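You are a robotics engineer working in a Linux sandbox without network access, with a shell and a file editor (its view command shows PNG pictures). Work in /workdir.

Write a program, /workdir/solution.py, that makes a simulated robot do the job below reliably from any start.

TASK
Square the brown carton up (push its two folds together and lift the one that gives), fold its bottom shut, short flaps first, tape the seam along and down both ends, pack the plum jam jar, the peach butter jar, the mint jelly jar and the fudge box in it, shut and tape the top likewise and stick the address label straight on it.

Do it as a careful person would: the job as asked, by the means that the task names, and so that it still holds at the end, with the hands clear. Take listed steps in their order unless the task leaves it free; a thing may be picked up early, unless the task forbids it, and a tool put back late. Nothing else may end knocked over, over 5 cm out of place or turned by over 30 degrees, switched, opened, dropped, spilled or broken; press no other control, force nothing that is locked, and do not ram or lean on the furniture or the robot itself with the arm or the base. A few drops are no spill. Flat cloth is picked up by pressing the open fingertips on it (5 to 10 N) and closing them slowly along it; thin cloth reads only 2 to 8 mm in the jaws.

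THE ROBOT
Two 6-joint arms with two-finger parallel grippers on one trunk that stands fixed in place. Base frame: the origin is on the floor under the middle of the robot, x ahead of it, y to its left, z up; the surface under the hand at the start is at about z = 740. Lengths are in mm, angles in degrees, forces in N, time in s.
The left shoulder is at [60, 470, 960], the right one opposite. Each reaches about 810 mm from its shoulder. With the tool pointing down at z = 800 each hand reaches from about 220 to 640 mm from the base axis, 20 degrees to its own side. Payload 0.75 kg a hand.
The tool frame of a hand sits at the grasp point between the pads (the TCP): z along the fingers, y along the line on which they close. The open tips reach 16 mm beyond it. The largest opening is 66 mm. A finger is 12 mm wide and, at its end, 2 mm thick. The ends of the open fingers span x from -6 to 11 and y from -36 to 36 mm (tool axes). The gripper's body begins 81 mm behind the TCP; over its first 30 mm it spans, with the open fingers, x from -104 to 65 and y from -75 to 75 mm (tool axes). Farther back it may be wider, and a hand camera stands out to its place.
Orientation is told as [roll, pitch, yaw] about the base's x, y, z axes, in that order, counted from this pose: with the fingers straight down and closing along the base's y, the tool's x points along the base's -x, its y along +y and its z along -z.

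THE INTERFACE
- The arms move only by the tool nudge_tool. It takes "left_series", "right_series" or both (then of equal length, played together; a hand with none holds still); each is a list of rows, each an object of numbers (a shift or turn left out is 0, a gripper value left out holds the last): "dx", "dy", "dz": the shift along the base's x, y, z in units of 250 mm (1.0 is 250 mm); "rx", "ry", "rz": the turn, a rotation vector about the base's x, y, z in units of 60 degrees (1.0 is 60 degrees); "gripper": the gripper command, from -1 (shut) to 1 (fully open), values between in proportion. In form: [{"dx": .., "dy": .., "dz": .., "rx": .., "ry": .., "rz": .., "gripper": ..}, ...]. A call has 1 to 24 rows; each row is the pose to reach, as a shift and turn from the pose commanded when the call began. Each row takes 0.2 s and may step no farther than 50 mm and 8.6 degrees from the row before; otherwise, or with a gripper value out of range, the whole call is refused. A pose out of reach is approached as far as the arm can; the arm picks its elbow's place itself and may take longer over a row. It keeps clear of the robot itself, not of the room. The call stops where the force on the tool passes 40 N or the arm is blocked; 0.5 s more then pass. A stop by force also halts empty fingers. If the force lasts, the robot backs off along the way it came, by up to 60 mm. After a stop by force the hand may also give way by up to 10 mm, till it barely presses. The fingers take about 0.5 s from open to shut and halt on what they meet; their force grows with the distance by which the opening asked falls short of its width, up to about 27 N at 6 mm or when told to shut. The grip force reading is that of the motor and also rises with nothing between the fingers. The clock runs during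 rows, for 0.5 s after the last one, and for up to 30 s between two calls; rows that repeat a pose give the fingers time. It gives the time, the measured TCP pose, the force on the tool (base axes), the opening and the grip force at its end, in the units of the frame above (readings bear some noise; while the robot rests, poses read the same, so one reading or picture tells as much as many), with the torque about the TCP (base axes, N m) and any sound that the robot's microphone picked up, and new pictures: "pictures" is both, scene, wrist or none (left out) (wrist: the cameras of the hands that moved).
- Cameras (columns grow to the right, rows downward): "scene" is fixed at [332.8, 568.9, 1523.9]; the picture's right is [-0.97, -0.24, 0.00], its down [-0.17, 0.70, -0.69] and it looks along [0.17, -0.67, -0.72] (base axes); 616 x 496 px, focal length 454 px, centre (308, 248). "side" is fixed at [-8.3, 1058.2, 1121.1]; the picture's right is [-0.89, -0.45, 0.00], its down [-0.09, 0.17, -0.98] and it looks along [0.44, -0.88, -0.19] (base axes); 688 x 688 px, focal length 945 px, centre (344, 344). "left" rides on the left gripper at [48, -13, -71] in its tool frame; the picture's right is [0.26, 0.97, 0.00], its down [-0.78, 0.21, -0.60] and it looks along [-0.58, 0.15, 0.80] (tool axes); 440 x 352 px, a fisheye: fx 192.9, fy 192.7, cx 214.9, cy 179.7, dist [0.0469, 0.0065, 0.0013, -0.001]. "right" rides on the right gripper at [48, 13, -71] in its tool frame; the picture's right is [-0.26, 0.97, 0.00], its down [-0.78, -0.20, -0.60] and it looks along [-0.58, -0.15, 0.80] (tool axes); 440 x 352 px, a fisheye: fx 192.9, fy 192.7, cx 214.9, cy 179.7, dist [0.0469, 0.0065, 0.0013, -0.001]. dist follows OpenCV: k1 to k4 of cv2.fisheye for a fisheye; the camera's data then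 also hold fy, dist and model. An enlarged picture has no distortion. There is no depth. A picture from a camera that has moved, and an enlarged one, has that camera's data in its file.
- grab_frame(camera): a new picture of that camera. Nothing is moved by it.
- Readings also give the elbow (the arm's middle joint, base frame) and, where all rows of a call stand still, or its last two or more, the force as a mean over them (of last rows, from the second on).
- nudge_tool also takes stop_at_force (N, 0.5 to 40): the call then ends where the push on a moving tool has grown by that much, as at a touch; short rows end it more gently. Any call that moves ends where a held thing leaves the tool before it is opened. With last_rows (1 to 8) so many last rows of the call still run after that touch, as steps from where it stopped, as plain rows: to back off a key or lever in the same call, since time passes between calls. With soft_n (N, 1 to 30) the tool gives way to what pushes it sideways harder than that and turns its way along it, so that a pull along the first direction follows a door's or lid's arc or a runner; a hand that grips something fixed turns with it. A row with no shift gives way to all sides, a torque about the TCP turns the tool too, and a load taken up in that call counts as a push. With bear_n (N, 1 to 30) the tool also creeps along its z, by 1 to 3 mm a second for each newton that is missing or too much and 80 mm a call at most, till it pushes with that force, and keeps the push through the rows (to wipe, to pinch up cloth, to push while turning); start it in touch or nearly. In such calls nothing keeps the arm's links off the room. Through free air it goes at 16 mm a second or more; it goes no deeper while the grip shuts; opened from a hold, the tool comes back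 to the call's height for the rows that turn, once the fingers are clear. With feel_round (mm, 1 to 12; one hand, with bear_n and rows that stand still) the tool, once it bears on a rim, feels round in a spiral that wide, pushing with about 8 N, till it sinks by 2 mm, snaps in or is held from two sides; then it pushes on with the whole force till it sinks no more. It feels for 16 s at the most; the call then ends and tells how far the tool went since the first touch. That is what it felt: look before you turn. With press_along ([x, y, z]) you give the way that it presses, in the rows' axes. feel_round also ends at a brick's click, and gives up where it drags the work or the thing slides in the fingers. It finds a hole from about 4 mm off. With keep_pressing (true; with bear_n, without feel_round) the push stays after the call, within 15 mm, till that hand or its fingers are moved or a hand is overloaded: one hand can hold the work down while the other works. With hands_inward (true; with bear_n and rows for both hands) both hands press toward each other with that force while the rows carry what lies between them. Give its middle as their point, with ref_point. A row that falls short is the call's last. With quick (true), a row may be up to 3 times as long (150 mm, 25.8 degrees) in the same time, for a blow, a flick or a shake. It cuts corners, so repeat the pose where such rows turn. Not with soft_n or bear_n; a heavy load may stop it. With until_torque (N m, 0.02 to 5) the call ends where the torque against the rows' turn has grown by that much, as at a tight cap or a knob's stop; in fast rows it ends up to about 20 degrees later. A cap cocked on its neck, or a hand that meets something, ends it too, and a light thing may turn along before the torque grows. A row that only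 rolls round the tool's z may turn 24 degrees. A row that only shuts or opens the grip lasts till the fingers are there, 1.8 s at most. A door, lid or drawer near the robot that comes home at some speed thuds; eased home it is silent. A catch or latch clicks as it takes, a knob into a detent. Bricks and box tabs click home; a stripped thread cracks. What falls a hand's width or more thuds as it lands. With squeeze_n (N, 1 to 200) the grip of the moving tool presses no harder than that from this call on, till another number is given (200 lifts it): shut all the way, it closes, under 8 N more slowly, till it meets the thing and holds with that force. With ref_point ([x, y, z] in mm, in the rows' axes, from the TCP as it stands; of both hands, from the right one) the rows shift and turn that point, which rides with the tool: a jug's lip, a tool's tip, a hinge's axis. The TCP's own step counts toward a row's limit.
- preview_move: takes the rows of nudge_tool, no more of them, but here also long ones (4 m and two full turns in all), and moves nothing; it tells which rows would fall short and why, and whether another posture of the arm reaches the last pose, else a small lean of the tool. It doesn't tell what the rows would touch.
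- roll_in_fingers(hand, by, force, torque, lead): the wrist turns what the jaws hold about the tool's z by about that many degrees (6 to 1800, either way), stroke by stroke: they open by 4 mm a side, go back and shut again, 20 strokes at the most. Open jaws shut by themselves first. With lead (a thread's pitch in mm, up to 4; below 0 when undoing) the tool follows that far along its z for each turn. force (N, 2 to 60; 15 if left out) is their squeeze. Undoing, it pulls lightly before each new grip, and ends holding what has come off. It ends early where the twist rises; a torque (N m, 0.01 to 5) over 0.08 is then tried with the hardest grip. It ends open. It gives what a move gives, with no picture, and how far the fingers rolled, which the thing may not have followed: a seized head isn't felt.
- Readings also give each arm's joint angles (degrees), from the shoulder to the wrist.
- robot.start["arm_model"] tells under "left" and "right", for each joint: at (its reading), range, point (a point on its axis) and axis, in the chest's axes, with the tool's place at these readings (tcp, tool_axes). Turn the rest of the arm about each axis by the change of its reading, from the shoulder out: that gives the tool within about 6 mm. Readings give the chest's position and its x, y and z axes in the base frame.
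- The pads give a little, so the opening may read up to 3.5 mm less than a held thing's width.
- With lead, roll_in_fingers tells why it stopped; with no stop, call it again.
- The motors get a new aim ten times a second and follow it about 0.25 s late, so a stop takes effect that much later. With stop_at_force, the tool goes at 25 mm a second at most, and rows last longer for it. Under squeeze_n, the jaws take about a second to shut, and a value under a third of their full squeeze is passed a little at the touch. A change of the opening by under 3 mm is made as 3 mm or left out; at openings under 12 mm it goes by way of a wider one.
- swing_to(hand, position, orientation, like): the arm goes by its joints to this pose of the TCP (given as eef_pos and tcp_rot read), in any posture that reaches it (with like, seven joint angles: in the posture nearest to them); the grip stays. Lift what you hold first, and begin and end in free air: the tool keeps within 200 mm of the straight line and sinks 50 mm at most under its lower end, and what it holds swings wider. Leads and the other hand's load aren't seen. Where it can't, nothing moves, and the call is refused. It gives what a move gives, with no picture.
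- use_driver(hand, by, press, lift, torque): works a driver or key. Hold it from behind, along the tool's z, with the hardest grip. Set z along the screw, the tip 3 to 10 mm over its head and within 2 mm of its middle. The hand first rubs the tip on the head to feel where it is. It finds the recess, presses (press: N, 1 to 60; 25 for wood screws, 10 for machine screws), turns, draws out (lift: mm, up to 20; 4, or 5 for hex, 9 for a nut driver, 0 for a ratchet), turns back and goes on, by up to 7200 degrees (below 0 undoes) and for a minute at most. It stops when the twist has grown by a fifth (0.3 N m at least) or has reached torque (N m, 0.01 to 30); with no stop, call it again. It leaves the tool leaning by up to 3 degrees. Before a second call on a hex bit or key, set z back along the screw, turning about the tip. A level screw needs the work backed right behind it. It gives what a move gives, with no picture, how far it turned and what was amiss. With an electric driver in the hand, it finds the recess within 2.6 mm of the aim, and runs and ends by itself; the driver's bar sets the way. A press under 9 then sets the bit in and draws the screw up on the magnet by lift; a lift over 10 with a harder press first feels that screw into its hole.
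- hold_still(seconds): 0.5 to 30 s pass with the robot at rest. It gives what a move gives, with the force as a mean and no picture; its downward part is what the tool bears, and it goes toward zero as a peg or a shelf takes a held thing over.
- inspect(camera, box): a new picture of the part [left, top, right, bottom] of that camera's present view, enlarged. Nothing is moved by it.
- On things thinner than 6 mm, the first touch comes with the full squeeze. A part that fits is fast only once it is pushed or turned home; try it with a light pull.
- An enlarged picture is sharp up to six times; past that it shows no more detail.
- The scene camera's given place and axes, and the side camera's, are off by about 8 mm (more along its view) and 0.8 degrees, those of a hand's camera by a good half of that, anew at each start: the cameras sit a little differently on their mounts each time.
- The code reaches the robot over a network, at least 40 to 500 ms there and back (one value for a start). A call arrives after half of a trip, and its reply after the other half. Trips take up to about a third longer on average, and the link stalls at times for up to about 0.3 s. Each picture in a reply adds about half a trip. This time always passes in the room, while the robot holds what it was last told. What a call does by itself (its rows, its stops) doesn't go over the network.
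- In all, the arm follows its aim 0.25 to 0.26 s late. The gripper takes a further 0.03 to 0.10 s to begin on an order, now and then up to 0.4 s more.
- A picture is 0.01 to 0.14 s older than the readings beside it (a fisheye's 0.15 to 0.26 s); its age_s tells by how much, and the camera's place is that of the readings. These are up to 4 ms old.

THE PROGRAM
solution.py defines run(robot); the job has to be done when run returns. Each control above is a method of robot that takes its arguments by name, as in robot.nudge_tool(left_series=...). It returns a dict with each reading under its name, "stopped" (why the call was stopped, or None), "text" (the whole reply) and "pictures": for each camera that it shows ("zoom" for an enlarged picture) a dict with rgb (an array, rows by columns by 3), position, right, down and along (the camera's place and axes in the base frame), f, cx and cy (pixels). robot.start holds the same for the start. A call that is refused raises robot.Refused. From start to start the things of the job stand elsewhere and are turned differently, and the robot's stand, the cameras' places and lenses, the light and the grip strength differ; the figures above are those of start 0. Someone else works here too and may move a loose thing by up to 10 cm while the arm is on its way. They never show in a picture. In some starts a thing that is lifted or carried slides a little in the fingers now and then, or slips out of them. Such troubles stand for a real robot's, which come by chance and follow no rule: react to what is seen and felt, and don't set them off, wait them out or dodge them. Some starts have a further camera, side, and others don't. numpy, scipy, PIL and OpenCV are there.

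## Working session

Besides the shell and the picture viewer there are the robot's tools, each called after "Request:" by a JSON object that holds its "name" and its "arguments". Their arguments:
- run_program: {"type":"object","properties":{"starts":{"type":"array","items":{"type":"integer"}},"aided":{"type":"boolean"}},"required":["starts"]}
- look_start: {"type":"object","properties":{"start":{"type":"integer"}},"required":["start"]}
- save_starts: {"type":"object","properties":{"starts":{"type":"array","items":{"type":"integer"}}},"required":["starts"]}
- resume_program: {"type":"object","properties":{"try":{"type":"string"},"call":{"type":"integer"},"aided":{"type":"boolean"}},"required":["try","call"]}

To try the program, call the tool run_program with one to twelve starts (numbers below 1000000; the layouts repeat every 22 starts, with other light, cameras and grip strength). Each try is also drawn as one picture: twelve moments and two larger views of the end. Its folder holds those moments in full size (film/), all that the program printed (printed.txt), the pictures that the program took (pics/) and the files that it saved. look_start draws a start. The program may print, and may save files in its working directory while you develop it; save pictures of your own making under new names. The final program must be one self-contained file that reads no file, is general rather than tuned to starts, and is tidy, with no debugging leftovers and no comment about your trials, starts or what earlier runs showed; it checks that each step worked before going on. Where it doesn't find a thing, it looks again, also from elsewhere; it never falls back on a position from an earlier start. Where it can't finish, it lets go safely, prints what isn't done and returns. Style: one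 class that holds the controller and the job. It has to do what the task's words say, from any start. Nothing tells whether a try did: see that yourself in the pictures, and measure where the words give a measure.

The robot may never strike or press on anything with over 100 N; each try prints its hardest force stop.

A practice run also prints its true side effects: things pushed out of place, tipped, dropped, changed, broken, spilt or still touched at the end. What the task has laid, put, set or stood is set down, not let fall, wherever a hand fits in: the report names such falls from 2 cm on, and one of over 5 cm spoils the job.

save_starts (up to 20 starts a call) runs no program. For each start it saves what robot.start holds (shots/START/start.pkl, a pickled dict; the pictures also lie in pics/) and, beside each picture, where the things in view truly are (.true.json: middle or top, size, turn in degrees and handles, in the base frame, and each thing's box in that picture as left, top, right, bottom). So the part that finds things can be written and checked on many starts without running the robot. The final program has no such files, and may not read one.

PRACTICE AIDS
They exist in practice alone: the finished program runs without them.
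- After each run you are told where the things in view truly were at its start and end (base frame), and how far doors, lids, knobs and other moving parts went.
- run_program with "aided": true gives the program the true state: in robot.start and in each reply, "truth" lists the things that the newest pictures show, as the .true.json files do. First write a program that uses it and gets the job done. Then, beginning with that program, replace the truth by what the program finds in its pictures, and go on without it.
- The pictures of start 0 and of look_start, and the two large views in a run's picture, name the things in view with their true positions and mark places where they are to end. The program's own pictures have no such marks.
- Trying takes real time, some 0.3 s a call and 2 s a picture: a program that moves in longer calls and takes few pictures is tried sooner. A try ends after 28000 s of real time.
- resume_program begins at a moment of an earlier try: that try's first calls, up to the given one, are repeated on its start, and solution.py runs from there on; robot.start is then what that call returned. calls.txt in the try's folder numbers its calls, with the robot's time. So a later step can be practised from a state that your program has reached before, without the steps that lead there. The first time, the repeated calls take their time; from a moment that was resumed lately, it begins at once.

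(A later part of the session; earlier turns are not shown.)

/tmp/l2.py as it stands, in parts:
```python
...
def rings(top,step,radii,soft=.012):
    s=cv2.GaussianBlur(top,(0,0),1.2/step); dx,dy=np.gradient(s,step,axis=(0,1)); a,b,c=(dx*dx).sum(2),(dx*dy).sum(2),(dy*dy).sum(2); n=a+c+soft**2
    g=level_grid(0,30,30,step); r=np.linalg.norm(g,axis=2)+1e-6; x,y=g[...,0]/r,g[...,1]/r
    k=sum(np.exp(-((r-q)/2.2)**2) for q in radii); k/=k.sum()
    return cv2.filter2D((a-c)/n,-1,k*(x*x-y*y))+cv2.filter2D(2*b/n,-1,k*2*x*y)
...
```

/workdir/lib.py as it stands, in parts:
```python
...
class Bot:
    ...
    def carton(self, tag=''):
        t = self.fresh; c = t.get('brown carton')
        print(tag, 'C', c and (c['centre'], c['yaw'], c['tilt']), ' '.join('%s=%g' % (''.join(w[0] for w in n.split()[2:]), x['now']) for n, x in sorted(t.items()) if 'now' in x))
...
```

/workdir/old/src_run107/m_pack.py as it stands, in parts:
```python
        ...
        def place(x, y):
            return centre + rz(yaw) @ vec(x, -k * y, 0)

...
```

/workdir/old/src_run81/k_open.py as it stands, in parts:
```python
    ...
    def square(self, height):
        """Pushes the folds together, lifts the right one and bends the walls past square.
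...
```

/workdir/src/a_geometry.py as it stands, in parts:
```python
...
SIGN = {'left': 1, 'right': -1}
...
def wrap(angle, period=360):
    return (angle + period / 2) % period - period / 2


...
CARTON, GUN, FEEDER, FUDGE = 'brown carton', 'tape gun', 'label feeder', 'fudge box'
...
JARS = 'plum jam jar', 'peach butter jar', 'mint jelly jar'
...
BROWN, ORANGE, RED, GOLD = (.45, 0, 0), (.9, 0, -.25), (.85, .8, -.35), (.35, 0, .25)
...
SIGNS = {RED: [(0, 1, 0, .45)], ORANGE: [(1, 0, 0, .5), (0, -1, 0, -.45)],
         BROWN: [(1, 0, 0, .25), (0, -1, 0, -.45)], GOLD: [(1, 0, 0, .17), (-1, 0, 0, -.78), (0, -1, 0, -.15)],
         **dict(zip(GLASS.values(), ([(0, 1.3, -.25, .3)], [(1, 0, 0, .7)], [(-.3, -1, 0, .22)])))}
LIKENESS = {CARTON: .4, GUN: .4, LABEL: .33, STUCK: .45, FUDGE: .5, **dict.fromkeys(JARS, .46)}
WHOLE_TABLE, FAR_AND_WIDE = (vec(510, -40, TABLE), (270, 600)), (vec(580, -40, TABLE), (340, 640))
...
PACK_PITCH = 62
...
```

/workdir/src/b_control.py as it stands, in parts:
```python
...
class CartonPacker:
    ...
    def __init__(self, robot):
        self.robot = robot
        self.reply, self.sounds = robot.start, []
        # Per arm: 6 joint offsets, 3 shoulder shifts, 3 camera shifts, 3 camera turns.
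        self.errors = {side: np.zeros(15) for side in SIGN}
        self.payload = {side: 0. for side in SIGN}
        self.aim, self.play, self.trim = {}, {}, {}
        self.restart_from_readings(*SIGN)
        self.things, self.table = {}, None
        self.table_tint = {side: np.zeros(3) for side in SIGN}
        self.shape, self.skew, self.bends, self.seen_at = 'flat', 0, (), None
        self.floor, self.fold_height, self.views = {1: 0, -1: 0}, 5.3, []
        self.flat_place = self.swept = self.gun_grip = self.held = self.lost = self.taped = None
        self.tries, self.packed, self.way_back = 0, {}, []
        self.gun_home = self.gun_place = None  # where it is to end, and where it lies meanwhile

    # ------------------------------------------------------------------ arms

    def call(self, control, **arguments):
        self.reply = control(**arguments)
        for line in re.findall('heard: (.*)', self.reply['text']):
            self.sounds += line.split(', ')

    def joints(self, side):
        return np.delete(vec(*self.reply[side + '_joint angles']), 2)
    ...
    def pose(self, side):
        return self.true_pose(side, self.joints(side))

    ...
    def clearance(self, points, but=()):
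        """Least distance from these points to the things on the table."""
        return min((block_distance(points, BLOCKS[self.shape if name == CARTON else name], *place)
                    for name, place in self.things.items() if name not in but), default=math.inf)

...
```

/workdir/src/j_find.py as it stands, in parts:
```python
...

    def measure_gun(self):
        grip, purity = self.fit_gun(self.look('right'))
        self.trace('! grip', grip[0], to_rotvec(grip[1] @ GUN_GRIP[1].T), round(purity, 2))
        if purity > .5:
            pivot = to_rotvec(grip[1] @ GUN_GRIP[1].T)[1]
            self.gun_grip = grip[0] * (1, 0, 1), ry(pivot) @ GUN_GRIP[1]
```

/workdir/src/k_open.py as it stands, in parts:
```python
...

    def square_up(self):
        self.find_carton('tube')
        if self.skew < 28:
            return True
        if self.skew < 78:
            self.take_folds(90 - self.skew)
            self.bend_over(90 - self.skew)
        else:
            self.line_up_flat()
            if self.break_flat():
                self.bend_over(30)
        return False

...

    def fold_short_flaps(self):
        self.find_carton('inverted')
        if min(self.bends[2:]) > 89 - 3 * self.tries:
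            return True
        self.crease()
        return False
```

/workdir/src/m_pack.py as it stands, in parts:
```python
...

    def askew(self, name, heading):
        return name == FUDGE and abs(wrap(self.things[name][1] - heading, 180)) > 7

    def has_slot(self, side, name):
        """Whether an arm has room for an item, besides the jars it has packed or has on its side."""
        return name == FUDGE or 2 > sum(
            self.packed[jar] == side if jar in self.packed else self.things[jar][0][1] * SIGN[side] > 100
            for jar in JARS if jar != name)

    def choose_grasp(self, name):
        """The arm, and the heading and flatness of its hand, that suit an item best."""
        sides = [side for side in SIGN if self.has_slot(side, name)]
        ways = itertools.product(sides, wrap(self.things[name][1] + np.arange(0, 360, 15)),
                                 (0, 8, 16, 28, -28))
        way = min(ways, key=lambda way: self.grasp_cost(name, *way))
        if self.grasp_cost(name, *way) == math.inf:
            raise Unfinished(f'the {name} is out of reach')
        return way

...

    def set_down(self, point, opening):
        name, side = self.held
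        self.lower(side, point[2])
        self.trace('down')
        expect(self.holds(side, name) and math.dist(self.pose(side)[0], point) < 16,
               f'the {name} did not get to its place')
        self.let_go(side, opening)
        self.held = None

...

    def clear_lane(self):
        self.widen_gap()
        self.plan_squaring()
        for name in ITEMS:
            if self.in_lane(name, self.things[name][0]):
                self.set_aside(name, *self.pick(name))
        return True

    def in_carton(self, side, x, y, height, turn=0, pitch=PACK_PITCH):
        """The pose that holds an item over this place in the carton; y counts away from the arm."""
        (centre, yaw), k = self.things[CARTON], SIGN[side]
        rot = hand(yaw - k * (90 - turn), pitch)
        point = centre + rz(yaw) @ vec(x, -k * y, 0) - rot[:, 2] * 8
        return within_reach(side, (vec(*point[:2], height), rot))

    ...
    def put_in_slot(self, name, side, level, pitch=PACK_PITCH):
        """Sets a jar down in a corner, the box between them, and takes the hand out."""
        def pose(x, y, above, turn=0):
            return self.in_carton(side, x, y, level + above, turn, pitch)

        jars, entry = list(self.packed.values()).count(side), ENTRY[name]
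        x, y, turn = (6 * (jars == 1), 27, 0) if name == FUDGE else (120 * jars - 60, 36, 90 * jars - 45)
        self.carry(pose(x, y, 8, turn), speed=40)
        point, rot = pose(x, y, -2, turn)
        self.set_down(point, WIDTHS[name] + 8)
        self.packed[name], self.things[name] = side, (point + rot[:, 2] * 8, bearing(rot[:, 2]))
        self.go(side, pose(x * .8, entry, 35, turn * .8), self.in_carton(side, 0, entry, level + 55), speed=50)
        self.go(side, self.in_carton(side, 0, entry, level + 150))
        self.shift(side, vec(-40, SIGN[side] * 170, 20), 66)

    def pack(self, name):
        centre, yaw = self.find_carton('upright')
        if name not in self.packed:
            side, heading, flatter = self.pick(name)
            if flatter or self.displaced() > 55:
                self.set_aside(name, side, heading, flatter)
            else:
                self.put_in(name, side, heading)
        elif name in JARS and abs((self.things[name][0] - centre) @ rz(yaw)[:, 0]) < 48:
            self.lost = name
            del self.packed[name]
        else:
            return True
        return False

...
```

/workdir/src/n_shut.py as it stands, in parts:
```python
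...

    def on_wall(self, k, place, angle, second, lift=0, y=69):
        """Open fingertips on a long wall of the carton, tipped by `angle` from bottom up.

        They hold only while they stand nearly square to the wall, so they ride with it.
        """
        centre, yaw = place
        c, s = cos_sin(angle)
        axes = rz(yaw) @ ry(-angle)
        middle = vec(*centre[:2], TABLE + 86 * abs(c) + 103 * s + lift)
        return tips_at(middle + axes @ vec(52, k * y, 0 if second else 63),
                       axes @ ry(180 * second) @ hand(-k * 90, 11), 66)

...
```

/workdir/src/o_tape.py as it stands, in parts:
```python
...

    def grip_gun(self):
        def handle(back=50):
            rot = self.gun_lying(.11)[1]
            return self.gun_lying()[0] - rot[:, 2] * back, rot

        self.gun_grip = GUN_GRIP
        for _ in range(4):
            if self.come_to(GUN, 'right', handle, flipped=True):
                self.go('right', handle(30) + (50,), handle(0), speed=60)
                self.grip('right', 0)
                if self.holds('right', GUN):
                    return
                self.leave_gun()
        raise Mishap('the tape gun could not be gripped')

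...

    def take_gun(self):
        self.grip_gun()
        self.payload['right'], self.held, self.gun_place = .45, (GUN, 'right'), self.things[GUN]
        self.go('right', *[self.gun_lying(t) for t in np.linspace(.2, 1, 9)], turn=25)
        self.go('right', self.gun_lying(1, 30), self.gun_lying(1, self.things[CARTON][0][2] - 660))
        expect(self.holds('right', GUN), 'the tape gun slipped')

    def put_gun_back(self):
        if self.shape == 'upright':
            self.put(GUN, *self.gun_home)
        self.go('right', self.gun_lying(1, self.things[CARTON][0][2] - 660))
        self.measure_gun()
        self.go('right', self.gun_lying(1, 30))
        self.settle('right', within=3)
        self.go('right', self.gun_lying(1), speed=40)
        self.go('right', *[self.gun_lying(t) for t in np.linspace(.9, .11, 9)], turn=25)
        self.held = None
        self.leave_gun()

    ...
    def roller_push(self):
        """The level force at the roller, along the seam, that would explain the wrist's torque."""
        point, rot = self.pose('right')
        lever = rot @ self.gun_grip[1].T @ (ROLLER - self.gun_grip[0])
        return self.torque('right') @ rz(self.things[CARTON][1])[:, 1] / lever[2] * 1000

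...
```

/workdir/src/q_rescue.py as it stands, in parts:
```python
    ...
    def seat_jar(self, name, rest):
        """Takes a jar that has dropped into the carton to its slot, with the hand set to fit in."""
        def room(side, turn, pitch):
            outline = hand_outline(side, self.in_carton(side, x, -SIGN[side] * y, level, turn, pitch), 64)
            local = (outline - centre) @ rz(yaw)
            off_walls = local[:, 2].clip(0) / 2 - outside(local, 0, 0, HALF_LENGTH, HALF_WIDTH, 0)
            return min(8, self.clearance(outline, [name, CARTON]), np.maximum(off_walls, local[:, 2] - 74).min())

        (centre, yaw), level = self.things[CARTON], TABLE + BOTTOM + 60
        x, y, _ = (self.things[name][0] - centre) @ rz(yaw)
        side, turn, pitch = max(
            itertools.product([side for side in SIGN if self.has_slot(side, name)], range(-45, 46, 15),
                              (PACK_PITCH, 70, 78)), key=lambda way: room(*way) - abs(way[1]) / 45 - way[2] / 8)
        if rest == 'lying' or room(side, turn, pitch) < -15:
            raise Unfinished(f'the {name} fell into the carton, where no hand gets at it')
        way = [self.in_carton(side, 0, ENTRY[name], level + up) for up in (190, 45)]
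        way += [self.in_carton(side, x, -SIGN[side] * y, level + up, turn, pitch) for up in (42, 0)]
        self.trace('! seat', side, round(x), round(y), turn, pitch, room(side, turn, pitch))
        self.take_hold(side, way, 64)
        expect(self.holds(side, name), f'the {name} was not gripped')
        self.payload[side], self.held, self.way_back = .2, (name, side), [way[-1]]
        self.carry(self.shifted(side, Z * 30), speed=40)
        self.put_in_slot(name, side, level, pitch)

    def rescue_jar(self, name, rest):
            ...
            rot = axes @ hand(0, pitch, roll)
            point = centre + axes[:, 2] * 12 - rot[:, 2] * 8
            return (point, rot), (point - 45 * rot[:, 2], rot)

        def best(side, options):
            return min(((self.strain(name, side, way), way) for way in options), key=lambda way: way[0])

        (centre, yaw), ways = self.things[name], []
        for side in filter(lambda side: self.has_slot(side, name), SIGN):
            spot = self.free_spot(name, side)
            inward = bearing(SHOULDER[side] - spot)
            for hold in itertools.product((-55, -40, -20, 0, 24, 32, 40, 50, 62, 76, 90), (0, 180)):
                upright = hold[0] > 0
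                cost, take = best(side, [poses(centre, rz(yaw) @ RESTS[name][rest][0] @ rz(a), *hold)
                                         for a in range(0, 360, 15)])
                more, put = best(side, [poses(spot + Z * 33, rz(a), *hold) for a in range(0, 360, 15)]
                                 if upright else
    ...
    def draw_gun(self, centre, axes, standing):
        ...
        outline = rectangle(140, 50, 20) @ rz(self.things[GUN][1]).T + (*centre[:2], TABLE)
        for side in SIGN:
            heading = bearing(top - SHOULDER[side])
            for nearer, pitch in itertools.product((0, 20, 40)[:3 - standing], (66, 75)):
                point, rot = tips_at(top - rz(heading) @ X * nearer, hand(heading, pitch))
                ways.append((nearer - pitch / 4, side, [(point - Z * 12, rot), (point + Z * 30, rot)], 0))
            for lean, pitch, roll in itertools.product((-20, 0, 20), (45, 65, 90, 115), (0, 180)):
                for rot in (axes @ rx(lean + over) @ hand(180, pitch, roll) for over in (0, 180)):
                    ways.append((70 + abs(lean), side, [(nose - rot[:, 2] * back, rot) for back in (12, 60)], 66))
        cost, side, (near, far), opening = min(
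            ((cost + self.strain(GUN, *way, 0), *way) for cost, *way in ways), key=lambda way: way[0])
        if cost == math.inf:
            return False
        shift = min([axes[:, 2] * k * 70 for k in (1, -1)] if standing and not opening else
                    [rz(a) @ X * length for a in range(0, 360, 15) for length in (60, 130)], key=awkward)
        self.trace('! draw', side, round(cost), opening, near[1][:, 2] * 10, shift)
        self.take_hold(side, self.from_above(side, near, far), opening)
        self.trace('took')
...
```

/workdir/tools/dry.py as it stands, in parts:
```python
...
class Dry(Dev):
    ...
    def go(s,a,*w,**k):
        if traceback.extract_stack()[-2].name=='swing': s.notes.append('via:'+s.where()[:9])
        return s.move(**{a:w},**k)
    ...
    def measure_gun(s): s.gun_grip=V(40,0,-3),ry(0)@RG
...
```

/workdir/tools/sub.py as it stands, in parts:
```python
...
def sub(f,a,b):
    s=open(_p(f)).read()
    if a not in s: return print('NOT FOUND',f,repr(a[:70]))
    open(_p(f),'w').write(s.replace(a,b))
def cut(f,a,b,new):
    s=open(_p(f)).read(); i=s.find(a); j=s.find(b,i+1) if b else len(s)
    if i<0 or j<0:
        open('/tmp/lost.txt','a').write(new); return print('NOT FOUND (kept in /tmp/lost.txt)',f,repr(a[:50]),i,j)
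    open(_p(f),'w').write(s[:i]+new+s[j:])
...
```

```bash
cd /workdir; cat final; cat src/c_calibrate.py src/d_see.py src/e_fit.py; ls src
```

```text
#!/usr/bin/env python3
# builds the final solution.py from src (development lines stripped)
import glob,re,ast,sys
s=''.join(open(f).read() for f in sorted(glob.glob('/workdir/src/[a-y]_*.py')))
tree=ast.parse(s); drop=set()
for n in ast.walk(tree):
    if isinstance(n,ast.Expr) and isinstance(n.value,ast.Call) and isinstance(n.value.func,ast.Attribute) and n.value.func.attr in('trace','tape_report'):
        drop|=set(range(n.lineno,n.end_lineno+1))
s=''.join(l for i,l in enumerate(s.splitlines(True),1) if i not in drop)
s=s.rstrip('\n')+'\n\n\ndef run(robot):\n    CartonPacker(robot).do_job()\n'
ast.parse(s); open(sys.argv[1] if sys.argv[1:] else '/workdir/solution.py','w').write(s)
print(len(s.splitlines()),'lines; longest',max(map(len,s.splitlines())))
    # ------------------------------------------------------------------ cameras

    def look(self, side):
        """A picture from a hand's camera, with the joint angles it was taken at."""
        self.call(self.robot.hold_still, seconds=.5)
        view = dict(self.robot.grab_frame(camera=side)['pictures'][side])
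        view.update(side=side, joints=self.joints(side), opening=self.opening(side),
                    other=self.joints(SIDE[-SIGN[side]]))
        point, rot = forward(side, view['joints'])
        view['mount'] = (rot.T @ (view['position'] - point),
                         rot.T @ np.c_[view['right'], view['down'], view['along']])
        return self.place_camera(view)

    def place_camera(self, view):
        error = self.errors[view['side']]
        point, rot = self.true_pose(view['side'], view['joints'])
        view['eye'] = point + rot @ (view['mount'][0] + error[9:12])
        view['axes'] = rot @ from_rotvec(error[12:]) @ view['mount'][1]
        return view

    @staticmethod
    def lens(view, angle):
        """Picture radius, in focal lengths, of a ray `angle` radians off the fisheye's axis."""
        return angle * np.polyval([*view['dist'][::-1], 1], angle * angle)

    def rays(self, view, pixels):
        """Directions, in the camera's axes, that these pixels look along."""
        flat = (np.asarray(pixels, float) - (view['cx'], view['cy'])) / (view['f'], view['fy'])
        radius = np.linalg.norm(flat, axis=-1, keepdims=True) + 1e-9
        angles = np.linspace(0, 1.6, 800)
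        angle = np.interp(radius, self.lens(view, angles), angles)
        return np.concatenate([flat / radius * np.sin(angle), np.cos(angle)], -1)

    def project(self, view, points):
        local = (points - view['eye']) @ view['axes']
        radius = np.linalg.norm(local[..., :2], axis=-1, keepdims=True) + 1e-9
        scale = self.lens(view, np.arctan2(radius, local[..., 2:])) / radius
        return local[..., :2] * scale * (view['f'], view['fy']) + (view['cx'], view['cy'])

    def match_features(self, views):
        """Rays to the same spots from pairs of views: (view, view, ray, ray), as arrays."""
        sift = cv2.SIFT_create(700, contrastThreshold=.015, enable_precise_upscale=True)
        found = []
        for view in views:
            points, marks = sift.detectAndCompute(
                cv2.cvtColor(view['rgb'], cv2.COLOR_RGB2GRAY), None)
            small = [i for i, point in enumerate(points) if point.size < 12]
            marks = np.sqrt(marks[small] / marks[small].sum(1, keepdims=True))
            found.append((self.rays(view, [points[i].pt for i in small]), marks))
        matches = []
        for i, (rays_i, marks_i) in enumerate(found):
            for j, (rays_j, marks_j) in enumerate(found[:i]):
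                unlike = 1 - marks_i @ marks_j.T
                best = unlike.argmin(1)
                least, second = np.partition(unlike, 1, axis=1)[:, :2].T
                on_fingers = np.linalg.norm(rays_i - rays_j[best], axis=1) < .02
                good = ((least < .55 * second) & ~on_fingers
                        & (unlike.argmin(0)[best] == np.arange(len(best))))
                matches += [(i, j, rays_i[k], rays_j[best[k]]) for k in np.flatnonzero(good)]
        return [np.array(column) for column in zip(*matches)]

    def calibrate(self, views):
        """Finds the errors of joints and camera mounts with which all views agree."""
        first, second, rays_a, rays_b = self.match_features(views)
        spread = np.tile(vec(1, .4, .4, 3, 2, 3, 2, 2, 1, 4, 4, 4, .3, .3, .3), 2)

        def misses(x):
            self.errors = {'left': x[:15].copy(), 'right': x[15:].copy()}
            eyes = np.array([self.place_camera(view)['eye'] for view in views])
            axes = np.array([view['axes'] for view in views])
            a = np.einsum('nij,nj->ni', axes[first], rays_a)
            b = np.einsum('nij,nj->ni', axes[second], rays_b)
            base = unit(eyes[second] - eyes[first])
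            across_a, across_b = np.cross(base, a), np.cross(base, b)
            size = np.sqrt((across_a**2 + across_b**2).sum(1) + .01)
            return (across_a * b).sum(1) / size * views[0]['f']

        x = np.zeros(30)
        for gate, scale in ((25, 5), (6, 1.5), (2, .5)):
            kept = np.abs(misses(x)) < gate

            def residuals(x):
                soft = np.sqrt(np.log1p((misses(x)[kept] / scale)**2))
                return np.r_[np.copysign(soft, misses(x)[kept]) * .5, x / spread]
            x = least_squares(residuals, x, x_scale=spread, ftol=1e-4).x
        return np.count_nonzero(np.abs(misses(x)) < 1)


    # ------------------------------------------------------------------ seeing

    def unhidden(self, view):
        """Where a picture shows the room, and not the fingers or the rim of the lens."""
        rows, columns = view['rgb'].shape[:2]
        mask = np.zeros((rows, columns), np.uint8)
        cv2.circle(mask, (round(view['cx']), round(view['cy'])), 215, 1, -1)
        point, rot = self.true_pose(view['side'], view['joints'])
        for k in (1, -1):
            rings = np.array([[(x * half, k * (view['opening'] / 2 + y), z)
                               for x in (1, 0, -1) for y in (-2, thick)]
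                              for z in np.linspace(19, -73, 14)
                              for half, thick in [np.minimum(vec(8, 4) + (16 - z) * vec(.32, .4), 27)]])
            pixels = self.project(view, point + rings @ rot.T).astype(np.int32)
            for pair in zip(pixels, pixels[1:]):
                cv2.fillConvexPoly(mask, cv2.convexHull(np.vstack(pair)), 0)
        return mask.astype(np.float32)

    def tints(self, view):
        """The picture as warmth, redness, brightness and a fourth layer that is 1 where it counts."""
        if 'tints' not in view:
            red, green, blue = np.moveaxis(np.log(view['rgb'].astype(np.float32) + 6), 2, 0)
            mask, light = self.unhidden(view), (red + green + blue) / 3
            around = cv2.blur(light * mask, (101, 101)) / (cv2.blur(mask, (101, 101)) + 1e-6)
            view['tints'] = np.dstack([red - blue, 1.7 * (.58 * red - green + .42 * blue),
                                       light - around, mask])
        return view['tints'] - np.append(self.table_tint[view['side']], 0).astype(np.float32)

    def sample(self, view, image, points):
        """What an image of this view holds at a two-dimensional array of points."""
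        return cv2.remap(image, self.project(view, points).astype(np.float32), None, cv2.INTER_LINEAR)

    def balance_colours(self, views):
        """Takes the table's own tint, as each camera shows it, for neutral."""
        table = level_grid(vec(480, 0, TABLE), 160, 560, 20)
        for side in SIGN:
            seen = np.vstack([self.sample(view, self.tints(view), table).reshape(-1, 4)
                              for view in views if view['side'] == side])
            self.table_tint[side] += np.median(seen[seen[:, 3] > .99, :3], axis=0) * (1, 1, 0)

    def top_view(self, views, grid):
        """The tints of a level grid of points, from the views that see each point best."""
        total = np.zeros(grid.shape[:2] + (4,))
        for view in views:
            seen = self.sample(view, self.tints(view), grid)
            ray = view['eye'] - grid
            weight = (seen[..., 3] > .99) * (1e5 * ray[..., 2] / np.linalg.norm(ray, axis=2)**3 / 300)**2
            total += seen * weight[..., None]
        return (total[..., :3] / (total[..., 3:] + 1e-9)).astype(np.float32)

    @staticmethod
    def likeness(top, shapes, yaw, step):
        """For each point of a top view, how well a pattern laid there correlates with it."""
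        size = max(math.hypot(abs(x) + a, abs(y) + b) + r for x, y, a, b, r, _ in shapes) + 12
        grid = level_grid(0, size, size, step) @ rz(yaw)
        pattern, mask = np.zeros(grid.shape, np.float32), np.zeros(grid.shape[:2], np.float32)
        for *shape, tint in shapes:
            distance = outside(grid, *shape)
            pattern += np.clip(.5 - distance / (step + 1), 0, 1)[..., None] * (tint - pattern)
            mask = np.maximum(mask, distance < size / 8)
        mask /= mask.sum()
        pattern -= (pattern * mask[..., None]).sum((0, 1))
        product = sum(cv2.filter2D(top[..., i], -1, pattern[..., i] * mask) for i in range(3))
        variance = (cv2.filter2D(top * top, -1, mask) - cv2.filter2D(top, -1, mask)**2).sum(2)
        expected = (pattern**2 * mask[..., None]).sum()
        return product / np.sqrt(expected * (np.maximum(variance, 0) + expected / 8))

    @staticmethod
    def roundness(top, step):
        """For each point of a top view, how well the edges round it run as those of a jar's lid."""
        dx, dy = np.gradient(cv2.GaussianBlur(top, (0, 0), 1.2 / step), step, axis=(0, 1))
        edges = ((dx + 1j * dy)**2).sum(2) / ((dx**2 + dy**2).sum(2) + .012**2)
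        places = level_grid(0, 30, 30, step) @ (1, 1j, 0)
        rings = sum(np.exp(-((abs(places) - radius) / 2.2)**2) for radius in (18, 25))
        rings = rings / rings.sum() * np.exp(2j * np.angle(places))
        return cv2.filter2D(edges.real.copy(), -1, rings.real) + cv2.filter2D(edges.imag.copy(), -1, rings.imag)

    def match_pattern(self, name, views, centre, span, yaws, step, avoid=()):
        """The (likeness, place, yaw) that fits a thing's pattern best within a span of a centre."""
        margin = 225 if name == CARTON else 175 if name == GUN else 100
        floor = BOTTOM * (name in (*ITEMS, TIPPED) and self.inside(centre))
        grid = level_grid(vec(*centre[:2], floor), span[0] + margin, span[1] + margin, step)
        allowed = outside(grid, *centre[:2], *span, 0) <= 0
        for place in avoid:
            allowed &= outside(grid, *place[:2], 0, 0, 45) > 0
        layers = [(self.top_view(views, grid + Z * z), shapes) for z, shapes in PATTERNS[name]]
        more = []
        if name in JARS:  # a lid is round, and bright right out to its rim
            more = [self.roundness(layers[0][0], step)]
            rim = np.abs(outside(level_grid(0, 25, 25, step), 0, 0, 0, 0, 20.5)) < 3.5
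            allowed &= cv2.filter2D(layers[0][0][..., 2], -1, rim / rim.sum()) > -.2
        best = -1, centre, 0
        for yaw in yaws:
            fits = allowed * np.mean([self.likeness(*layer, yaw, step) for layer in layers] + more, axis=0)
            if fits.max() > best[0]:
                best = fits.max(), grid[np.unravel_index(fits.argmax(), fits.shape)], yaw
        return best

    def locate(self, name, views, centre, span, yaws, avoid=()):
        """The same, first roughly and then to the millimetre."""
        step = 5 if name in (CARTON, GUN) else 3
        _, centre, yaw = self.match_pattern(name, views, centre, span, yaws, step, avoid)
        yaws = [0] if name in JARS else yaw + np.arange(-6, 6.1, 1.5)
        fit, centre, yaw = self.match_pattern(name, views, centre, (9, 9), yaws, step / 3)
        return fit, vec(*centre[:2], PATTERNS[name][0][0]), yaw

    def locate_again(self, name, *where):
        """The same for a thing that may have been moved or dropped."""
        finds = [self.locate(name, *where)]
        if name == FUDGE:
            fit, *place = self.locate(TIPPED, *where)
            finds.append((fit - .08, *place))
        return max(finds, key=lambda find: find[0])

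    def clear_of_hands(self, view):
        """Where a picture shows neither hand."""
        mask, side = self.tints(view)[..., 3].copy(), SIDE[-SIGN[view['side']]]
        other = hand_outline(side, self.true_pose(side, view['other']), 30)
        if ((other - view['eye']) @ view['axes'][:, 2]).min() > 30:
            cv2.fillConvexPoly(mask, cv2.convexHull(self.project(view, other).astype(np.int32)), 0)
        return mask

    def evidence(self, view, colour):
        """Per pixel: 1 where it has the colour, -1 where it has not, 0 where a hand hides it."""
        tints = self.tints(view)
        telling = self.clear_of_hands(view)
        if colour in GLASS.values():  # a label or a gleam tells nothing
            telling *= tints[..., 2] < .15
        return tints[..., 3] * np.maximum(self.has_colour(tints, colour), -telling)

    @staticmethod
    def has_colour(tints, colour):
        signs = np.array(SIGNS[colour], np.float32)
        return np.clip((tints[..., :3] @ signs[:, :3].T - signs[:, 3]).min(-1) / .13, -1, 1)

    def outline_score(self, views, solids, margin):
        """A function that tells how well the outlines of (colour, corners) solids fit the views.

        The views are resampled as plain cameras that frame the given solids with a margin.
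        """
        frames, colours = [], sorted({colour for colour, _ in solids if colour})
        for view in views:
            rays = np.vstack([corners for _, corners in solids]) - view['eye']
            along = unit(unit(rays).mean(0))
            right = unit(np.cross(view['axes'][:, 1], along))
            axes = np.c_[right, np.cross(along, right), along]
            focal = 160 / min(np.abs(rays @ axes[:, :2] / (rays @ axes[:, 2:])).max() + margin, 1.7)
            grid = view['eye'] + level_grid(Z * focal, 160, 160, 1).swapaxes(0, 1) @ axes.T
            layers = [self.sample(view, self.evidence(view, colour), grid) for colour in colours]
            for layer in layers:
                known = np.abs(layer)
                layer -= .6 * known * cv2.blur(layer, (21, 21)) / (cv2.blur(known, (21, 21)) + 1e-3)
            frames.append((view['eye'], axes, focal, layers))

        def score(solids):
            total = area = 0
            for eye, axes, focal, layers in frames:
                canvas = np.zeros((321, 321), np.uint8)
                for colour, corners in sorted(solids, key=lambda solid: -math.dist(solid[1].mean(0), eye)):
                    local = (corners - eye) @ axes
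                    pixels = 16 * (local[:, :2] * focal / np.maximum(local[:, 2:], 5) + 160)
                    cv2.fillConvexPoly(canvas, cv2.convexHull(pixels.astype(np.int32)),
                                       colours.index(colour) + 1 if colour else 0, shift=4)
                for i, layer in enumerate(layers):
                    covered = layer[canvas == i + 1]
                    total, area = total + covered.sum(), area + np.abs(covered).sum()
            return total, total / (area + 1)
        return score

    def edge_score(self, views, blur):
        """A function that tells how well the visible edges of panels lie on edges in the views."""
        slopes, along = [], np.linspace(.06, .94, 9)[:, None]
        for view in views:
            smooth = cv2.GaussianBlur(self.tints(view)[..., :3], (0, 0), blur) * blur
            down, right = np.gradient(smooth, axis=(0, 1))
            slopes.append(np.dstack([(right**2).sum(2), 2 * (right * down).sum(2), (down**2).sum(2),
                                     cv2.erode(self.clear_of_hands(view), np.ones((5, 5)))]))

        def score(panels):
            begin, end = (panels[:, corners].reshape(-1, 1, 3) for corners in ([0, 0, 3, 3], [1, 2, 1, 2]))
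            points, sides = begin + (end - begin) * along, panels[:, 1:3] - panels[:, :1]
            normals = unit(np.cross(sides[:, :1], sides[:, 1:]))
            to_panel = np.linalg.inv(np.concatenate([sides, normals], 1))
            local, total = (points.reshape(-1, 3) - panels[:, :1]) @ to_panel, 0
            for view, slope in zip(views, slopes):
                eye = (view['eye'] - panels[:, :1]) @ to_panel
                hit = eye + (local - eye) * eye[..., 2:] / (eye - local + 1e-9)[..., 2:]
                hidden = ((local[..., 2] * np.sign(eye[..., 2]) < -1)
                          & (np.abs(hit[..., :2] - .5).max(-1) < .495)).any(0)
                pixels = self.project(view, points).astype(np.float32)
                dx, dy = np.moveaxis(np.gradient(pixels, axis=1), 2, 0)
                xx, xy, yy, seen = np.moveaxis(cv2.remap(slope, pixels, None, cv2.INTER_LINEAR), 2, 0)
                length = np.hypot(dx, dy) + 1e-6
                across = np.sqrt(np.abs(xx * dy * dy - xy * dx * dy + yy * dx * dx)) / length
                total += (seen * length * (across / (across + .1) - .25)).ravel() @ ~hidden
            return total
        return score

    @staticmethod
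    def best_fit(score, start, steps):
        """Improves the first values of `start`, as many as there are steps."""
        x, rest = start[:len(steps)], start[len(steps):]
        for scale in (1, .3):
            simplex = x + np.vstack([0 * steps, np.diag(steps * scale)])
            x = minimize(lambda x: -score(np.r_[x, rest]), x, method='Nelder-Mead', options={
                'initial_simplex': simplex, 'xatol': .15, 'fatol': math.inf, 'maxfev': 500}).x
        return np.r_[x, rest]

    def fit_carton(self, views, shape):
        """How well a shape fits, the best values for its panels, and how purely brown they are.

        The outline finds the carton; the edges then give its flaps and its exact place.
        """
        centre, yaw = self.things[CARTON]
        frame = carton_panels('inverted', *centre[:2], yaw, *LIKELY['inverted'][0])
        outline = self.outline_score(views, [(BROWN, panel) for panel in frame], .25)
        rough, fine = self.edge_score(views, 1.8), self.edge_score(views, .8)

        def brown(x, part=0):
            return outline([(BROWN, panel) for panel in carton_panels(shape, *x)])[part]

        def near(x):
            return brown(x) / 40 + rough(carton_panels(shape, *x))

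        def exact(x):
            return fine(carton_panels(shape, *x)) - (x[3]**2 / 2 if len(x) > 4 else 0)

        steps = vec(20, 20, 12, 12)[:4 if shape == 'tube' else 3]
        tried = [vec(centre[0] + x, centre[1] + y, yaw + turn, *rest)
                 for x, y, turn, rest in itertools.product(
                     (0, -55, 55), (0, -55, 55), (0, -30, 30, -60, 60, 90), LIKELY[shape])]
        starts = [max(tried[:len(LIKELY[shape])], key=brown)] + sorted(tried, key=brown)[-3:]
        fits = [self.best_fit(brown, start, steps) for start in starts]
        x = max((np.r_[x[:2], yaw + wrap(x[2] - yaw, 180), x[3:]] for x in fits), key=near)
        for part in (.25, .15):
            for i in range(4, len(x)):
                x = max((np.r_[x[:i], bend, x[i + 1:]] for bend in range(-15, 121 if i > 5 else 94, 3)),
                        key=near)
            x = self.best_fit(near, x, steps * part)
        x = self.best_fit(exact, x, vec(2, 2, 1, 1.5, 3, 3, 3, 3)[:len(x)])
        return near(x), x, brown(x, 1)

    def fit_gun(self, view):
        """How the hand holds the gun, and how purely the gun's colours fill its outline."""
        point, rot = self.true_pose('right', view['joints'])

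        def grip(x):
            return x[:3], from_rotvec(x[3:]) @ GUN_GRIP[1]

        def solids(x):
            place, turn = grip(x)
            return [(colour, point + (corners - place) @ turn @ rot.T) for colour, corners in SOLIDS[GUN][:3]]

        def fit(x):
            return score(solids(x))[0] - 240 * np.log1p(((x - usual) / spread)**2).sum()

        usual, spread = vec(40, 0, -2, 0, -4, 0), vec(80, 3.5, 3.5, 2.5, 5, 80)
        score = self.outline_score([view], solids(usual), .1)
        tried = [usual + (u, 0, 0, 0, pivot, turn) for u, pivot, turn in itertools.product(
            (-16, -8, 0, 8), (-20, -10, 0, 10), (0, 8, 16))]
        x = self.best_fit(fit, max(tried, key=fit), vec(5, 2, 3, 2, 4, 4))
        return grip(x), score(solids(x))[1]

    def patches(self, name, views, centre, span):
        """The spots where a thing's main colour shows best, apart from the other things."""
        grid = level_grid(vec(*centre[:2], TABLE + 35), *span, 4)
        found = cv2.blur(self.has_colour(self.top_view(views, grid), SOLIDS[name][0][0]), (7, 7))
        while found.max() > -2:
            spot = grid[np.unravel_index(found.argmax(), found.shape)]
            found[outside(grid, *spot[:2], 0, 0, 45) < 0] = -2
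            if self.clearance(spot[None], [name, CARTON]) > 0:
                yield spot

    def fit_fallen(self, name, views, centre, span):
        """How distinct the best outline of a thing is, how the thing rests, its middle and its yaw."""
        def solids(x, rest, scale=1):
            turn, height = RESTS[name][rest]
            return [(colour, (corners * scale - corners.mean(0) * (scale - 1) - GUN_CENTRE * (name == GUN))
                     @ (rz(x[2]) @ turn).T + (*x[:2], floor + height)) for colour, corners in SOLIDS[name]]

        fits = []
        for spot in itertools.islice(self.patches(name, views, centre, span), 3):
            floor = TABLE + BOTTOM * self.inside(spot)
            score = self.outline_score(views, [part for yaw in range(0, 360, 90)
                                               for part in solids((*spot[:2], yaw), None, 1.2)], .15)
            for rest, (_, height) in RESTS[name].items():
                def fit(x):
                    return score(solids(x, rest))[0]

                tried = [vec(*(spot - corners.mean(0))[:2], yaw) for yaw in range(0, 360, 15)
                         for _, corners in solids((0, 0, yaw), rest)[:2]]
                x = max((self.best_fit(fit, start, vec(12, 12, 12))
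                         for start in sorted(tried, key=fit)[-2:]), key=fit)
                total, purity = score(solids(x, rest))
                distinct = np.clip(purity - score(solids(x, rest, 1.4))[1], 0, 2.5 * max(purity, 0))
                fits.append((total * distinct, distinct, rest, vec(*x[:2], floor + height), wrap(x[2])))
        return max(fits, key=lambda fit: fit[0])[1:]
a_geometry.py
b_control.py
c_calibrate.py
d_see.py
e_fit.py
j_find.py
k_open.py
m_pack.py
n_shut.py
o_tape.py
p_label.py
q_rescue.py
x_job.py
```

```bash
cd /workdir && cat runs/125_*/log.txt runs/128_*/log.txt runs/130_*/log.txt | grep -E "^! [a-z_]+:[0-9]+ \[" | sed -E 's/:[0-9]+ / /; s/[0-9]+(\.[0-9]+)?/N/g' | cut -c1-200 | sort | uniq -c | sort -rn | head -40; cat runs/125_*/log.txt runs/128_*/log.txt runs/130_*/log.txt | grep -E "^! (far|limit|singular)" | awk '{print $2,$3}' | sort | uniq -c; grep -l leant runs/1[0-3]*/log.txt
```

```text
     37 ! crease ['stopped in row N (left hand): the held thing left the tool; the commanded pose is now the measured one']
     27 ! crease ['stopped in row N (right hand): the held thing left the tool; the commanded pose is now the measured one']
      7 ! set_down ['stopped in row N (right hand): the force on the tool passed its limit at N N (the readings are from after the']
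      3 ! carry_over ['heard: thud', 'stopped in row N (right hand): the held thing left the tool; the commanded pose is now the measured one']
      2 ! settle ['stopped in row N (right hand): the force on the tool passed its limit at N N (the readings are from after the']
      1 ! put_gun_back ['heard: thud, thud', 'stopped in row N (right hand): the held thing left the tool; the commanded pose is now the measured one']
      1 ! carry_over ['stopped in row N (right hand): the held thing left the tool; the commanded pose is now the measured one']
      1 ! carry_over ['stopped in row N (left hand): the held thing left the tool; the commanded pose is now the measured one']
      1 ! back_off ['stopped in row N (right hand): the held thing left the tool; the commanded pose is now the measured one']
      3 limit left
      7 limit right
runs/107_start215/log.txt
runs/107_start217/log.txt
runs/110_start215/log.txt
runs/127_start223/log.txt
```

```bash
cd /workdir && ./final /tmp/final.py && python3 -m pyflakes /tmp/final.py 2>&1 | head; python3 - <<'E'
import ast,re
s=open('/tmp/final.py').read(); t=ast.parse(s)
names=set()
for n in ast.walk(t):
    if isinstance(n,ast.FunctionDef): names.add(n.name)
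for n in t.body:
    if isinstance(n,ast.Assign):
        for x in ast.walk(n):
            if isinstance(x,ast.Name) and isinstance(x.ctx,ast.Store): names.add(x.id)
print([n for n in names if len(re.findall(r'\b'+n+r'\b',s))<2])
for f in ast.walk(t):
    if isinstance(f,ast.FunctionDef):
        st={x.id for x in ast.walk(f) if isinstance(x,ast.Name) and isinstance(x.ctx,ast.Store)}|{a.arg for a in f.args.args}
        ld={x.id for x in ast.walk(f) if isinstance(x,ast.Name) and isinstance(x.ctx,ast.Load)}
        if st-ld-{'_'}: print(f.name,st-ld-{'_'})
at=set(re.findall(r'self\.(\w+)',s)); print([a for a in at if len(re.findall(r'self\.'+a+r'\b',s))<2 and 'def '+a not in s])
print([ (i,len(l)) for i,l in enumerate(s.split('\n'),1) if len(l)>110])
print([f.name for f in ast.walk(t) if isinstance(f,ast.FunctionDef) and not ast.get_docstring(f) and f.end_lineno-f.lineno>11])
E
grep -n "#" /tmp/final.py | grep -v "# ----" | cut -c1-160
```

```text
2268 lines; longest 114
python3.13: No module named pyflakes
['__init__']
on_wall {'self'}
roller_push {'point'}
[]
[(262, 111), (741, 112), (1595, 111), (2036, 113), (2042, 112), (2139, 114)]
['__init__', 'pack', 'grip_gun', 'score', 'score']
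30:# Friction and sag leave each joint within this band round its command, before any load.
34:PLATFORM = 185, 835  # front edge and top of the robot's own stand
235:# Each thing as rounded blocks: x and y of the middle, half length, half width, rounding, height.
242:# For each shape of the carton: the height of its walls' top.
244:# Tints against the table: warmth (red over blue), redness and brightness, as logarithms.
247:# How each thing looks from above: layers of (height, [rounded rectangle and its tint]).
260:# What tells a colour: sums of warmth, redness and brightness with these weights exceed a bound.
270:ENTRY = {FUDGE: 31, **dict.fromkeys(JARS, 37)}  # how far past the carton's middle an item goes in
271:SEAM = -25  # the seam's heading at which the right arm bears the gun best
273:# The gun's frame: from the handle's middle toward the roller, toward the roll, and across.
276:# The coloured parts of the things that can fall over; a part without a colour only hides others.
282:# How these things can rest: their turn, and the height of their middle.
285:# For each shape of the carton: likely skews and bends.
289:# Joint angles from which a hand's camera sees the table, with every joint well exercised.
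321:        # Per arm: 6 joint offsets, 3 shoulder shifts, 3 camera shifts, 3 camera turns.
332:        self.gun_home = self.gun_place = None  # where it is to end, and where it lies meanwhile
753:        if name in JARS:  # a lid is round, and bright right out to its rim
792:        if colour in GLASS.values():  # a label or a gleam tells nothing
1181:            if abs(turn) < 8 and np.linalg.norm(shift) < 20:  # the soft arms take up much of a small drag
1332:        # The light carton slides unless both flaps push back alike, or one hand holds it first.
```

```bash
cd /workdir && cat > /tmp/e.py <<'E'
exec(open('/workdir/tools/sub.py').read())
sub('n_shut.py','''    def on_wall(self, k, place, angle, second, lift=0, y=69):''','''    @staticmethod
    def on_wall(k, place, angle, second, lift=0, y=69):''')
sub('o_tape.py','''        point, rot = self.pose('right')
        lever = rot @ self.gun_grip[1].T''','''        lever = self.pose('right')[1] @ self.gun_grip[1].T''')
sub('a_geometry.py','''         BROWN: [(1, 0, 0, .25), (0, -1, 0, -.45)], GOLD: [(1, 0, 0, .17), (-1, 0, 0, -.78), (0, -1, 0, -.15)],
''','''         BROWN: [(1, 0, 0, .25), (0, -1, 0, -.45)],
         GOLD: [(1, 0, 0, .17), (-1, 0, 0, -.78), (0, -1, 0, -.15)],
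''')
sub('d_see.py','''        return cv2.filter2D(edges.real.copy(), -1, rings.real) + cv2.filter2D(edges.imag.copy(), -1, rings.imag)
''','''        return (cv2.filter2D(edges.real.copy(), -1, rings.real)
                + cv2.filter2D(edges.imag.copy(), -1, rings.imag))
''')
sub('m_pack.py','''        self.go(side, pose(x * .8, entry, 35, turn * .8), self.in_carton(side, 0, entry, level + 55), speed=50)
''','''        self.go(side, pose(x * .8, entry, 35, turn * .8), self.in_carton(side, 0, entry, level + 55),
                speed=50)
''')
sub('q_rescue.py','''            return min(8, self.clearance(outline, [name, CARTON]), np.maximum(off_walls, local[:, 2] - 74).min())
''','''            off_carton = np.maximum(off_walls, local[:, 2] - 74).min()
            return min(8, self.clearance(outline, [name, CARTON]), off_carton)
''')
sub('q_rescue.py','''            itertools.product([side for side in SIGN if self.has_slot(side, name)], range(-45, 46, 15),
                              (PACK_PITCH, 70, 78)), key=lambda way: room(*way) - abs(way[1]) / 45 - way[2] / 8)
''','''            itertools.product(self.arms_for(name), range(-45, 46, 15), (PACK_PITCH, 70, 78)),
            key=lambda way: room(*way) - abs(way[1]) / 45 - way[2] / 8)
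''')
sub('q_rescue.py',"for side in filter(lambda side: self.has_slot(side, name), SIGN):","for side in self.arms_for(name):")
cut('m_pack.py','    def has_slot(','        way = min(ways','''    def arms_for(self, name):
        """The arms that have a slot for an item, besides the jars they have packed or have on their side."""
        return [side for side, k in SIGN.items() if name == FUDGE or 2 > sum(
            self.packed[jar] == side if jar in self.packed else self.things[jar][0][1] * k > 100
            for jar in JARS if jar != name)]

    def choose_grasp(self, name):
        """The arm, and the heading and flatness of its hand, that suit an item best."""
        ways = itertools.product(self.arms_for(name), wrap(self.things[name][1] + np.arange(0, 360, 15)),
                                 (0, 8, 16, 28, -28))
''')
sub('q_rescue.py','''                    ways.append((70 + abs(lean), side, [(nose - rot[:, 2] * back, rot) for back in (12, 60)], 66))
''','''                    poses = [(nose - rot[:, 2] * back, rot) for back in (12, 60)]
                    ways.append((70 + abs(lean), side, poses, 66))
''')
sub('m_pack.py','''    def pack(self, name):
''','''    def pack(self, name):
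        """Packs an item; one that is held awkwardly is first set aside, to be taken anew."""
''')
sub('m_pack.py','''< 48:
            self.lost = name
''','''< 48:
            self.lost = name  # the carton has shifted, and the jar stands where the box is to go
''')
sub('m_pack.py','''    def clear_lane(self):
''','''    def clear_lane(self):
        """Sets aside what lies in the way of the work on the carton."""
''')
sub('m_pack.py','''    def set_down(self, point, opening):
''','''    def set_down(self, point, opening):
        """Lowers the held item till it stands, and opens the fingers once it is at its place."""
''')
sub('m_pack.py','''    def askew(self, name, heading):
''','''    def askew(self, name, heading):
        """Whether the item would have to be turned before a hand along this heading can take it."""
''')
sub('o_tape.py','''    def grip_gun(self):
''','''    def grip_gun(self):
        """Shuts the right hand on the handle of the lying gun."""
''')
sub('o_tape.py','''    def take_gun(self):
''','''    def take_gun(self):
        """Stands the gun up on its roller and lifts it above the carton."""
''')
sub('o_tape.py','''    def put_gun_back(self):
''','''    def put_gun_back(self):
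        """Lays the gun down as it was taken; after the last strip, where it belongs."""
''')
sub('k_open.py','''    def square_up(self):
''','''    def square_up(self):
        """Opens the flat carton into a tube that stays square."""
''')
sub('k_open.py','''    def fold_short_flaps(self):
''','''    def fold_short_flaps(self):
        """Creases the short bottom flaps until they stay shut by themselves."""
''')
sub('j_find.py','''    def measure_gun(self):
''','''    def measure_gun(self):
        """Sees how the gun sits in the fingers."""
''')
cut('b_control.py',"        self.things, self.table = {}, None\n","    # ------------------------------------------------------------------ arms",'''        # What has been seen: each thing's (centre, yaw), the bare table, the carton's last views.
        self.things, self.table, self.views, self.seen_at = {}, None, [], None
        self.table_tint = {side: np.zeros(3) for side in SIGN}
        # The carton: its shape, how its walls and flaps stand, and which end bears a whole strip.
        self.shape, self.skew, self.bends, self.taped = 'flat', 0, (), None
        # Squaring it: the table as each hand felt it, the right fold's height, the place to do it.
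        self.floor, self.fold_height, self.flat_place, self.swept = {1: 0, -1: 0}, 5.3, None, None
        # The gun: how it sits in the hand, where it is to end, and where it lies meanwhile.
        self.gun_grip = self.gun_home = self.gun_place = None
        # What is held (name, arm), the way it came, what has left the fingers, and what is packed.
        self.held, self.way_back, self.lost, self.packed = None, [], None, {}
        self.tries = 0

''')
E
python3 /tmp/e.py; grep -n "has_slot" src/*.py exp/dev.py exp/r1.py exp/chaos.py tools/dry.py; ./final /tmp/final.py; timeout 500 python3 tools/dry.py 0 2
```

```text
2287 lines; longest 110
0 gap 415 awkward8 peac {}
2 gap 518 turnbox {}
```

```bash
cd /workdir && python3 - <<'E'
import glob,re,numpy as np
o=[]
for f in sorted(glob.glob('runs/1[23][058]_*/log.txt')+glob.glob('runs/08[68]_*/log.txt')):
    prev=None; step=None; down=False
    for l in open(f):
        if l.startswith('== '): step=l.split()[1]
        if l.startswith('in |'): down=step
        m=re.match(r'! carton upright \[([^\]]*)\]',l)
        if m:
            x=np.array(m.group(1).split(),float)
            if prev is not None and down in('plum','peach','mint'):
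                a=np.radians(x[2]); d=x[:2]-prev[:2]
                o.append((round(d@[np.cos(a),np.sin(a)],1),round(d@[-np.sin(a),np.cos(a)],1),f[5:17],down))
            prev=x; down=False
o.sort(key=lambda r:-abs(r[0])); print(len(o)); print(*o[:12],sep='\n')
E
```

```text
159
(np.float64(44.0), np.float64(10.3), '128_start238', 'mint')
(np.float64(2.9), np.float64(6.1), '128_start238', 'plum')
(np.float64(2.5), np.float64(-3.5), '128_start241', 'plum')
(np.float64(2.2), np.float64(4.6), '125_start228', 'plum')
(np.float64(-2.1), np.float64(0.0), '128_start232', 'mint')
(np.float64(-1.9), np.float64(-0.4), '130_start245', 'mint')
(np.float64(1.8), np.float64(1.9), '086_start148', 'mint')
(np.float64(1.8), np.float64(-1.7), '086_start151', 'peach')
(np.float64(1.8), np.float64(-2.1), '125_start221', 'plum')
(np.float64(1.7), np.float64(4.5), '086_start50/', 'mint')
(np.float64(1.7), np.float64(-0.4), '130_start243', 'peach')
(np.float64(1.5), np.float64(-2.7), '128_start240', 'plum')
```

```bash
cd /workdir && ./final && cp solution.py old/final_run131.py && cp -r src old/src_run131; grep -c "trace\|tape_report" solution.py; tail -25 solution.py
```

```text
2287 lines; longest 110
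0
                ('clear the middle of the table', self.clear_lane),
                ('square the carton up', self.square_up),
                ('stand it bottom up', self.stand_up),
                ('fold the short bottom flaps', self.fold_short_flaps),
                ('shut and tape the bottom', self.seal, 'inverted', self.shut_bottom),
                ('tip the carton on its end', self.tip_over, 'inverted', 'lying'),
                ('turn it upright', self.tip_over, 'lying', 'upright'),
                *[(f'pack the {name}', self.pack, name) for name in ITEMS],
                ('shut and tape the top', self.seal, 'upright', self.shut_top),
                ('stick the label on', self.stick_label)]

    def do_job(self):
        steps = self.steps()
        try:
            while steps:
                self.achieve(*steps[0][1:])
                del steps[0]
            print('The carton is packed, taped and labelled.')
        except Unfinished as trouble:
            self.recover()
            print(f'Stopped, as {trouble}. Not done:', '; '.join(step[0] for step in steps))


def run(robot):
    CartonPacker(robot).do_job()
```

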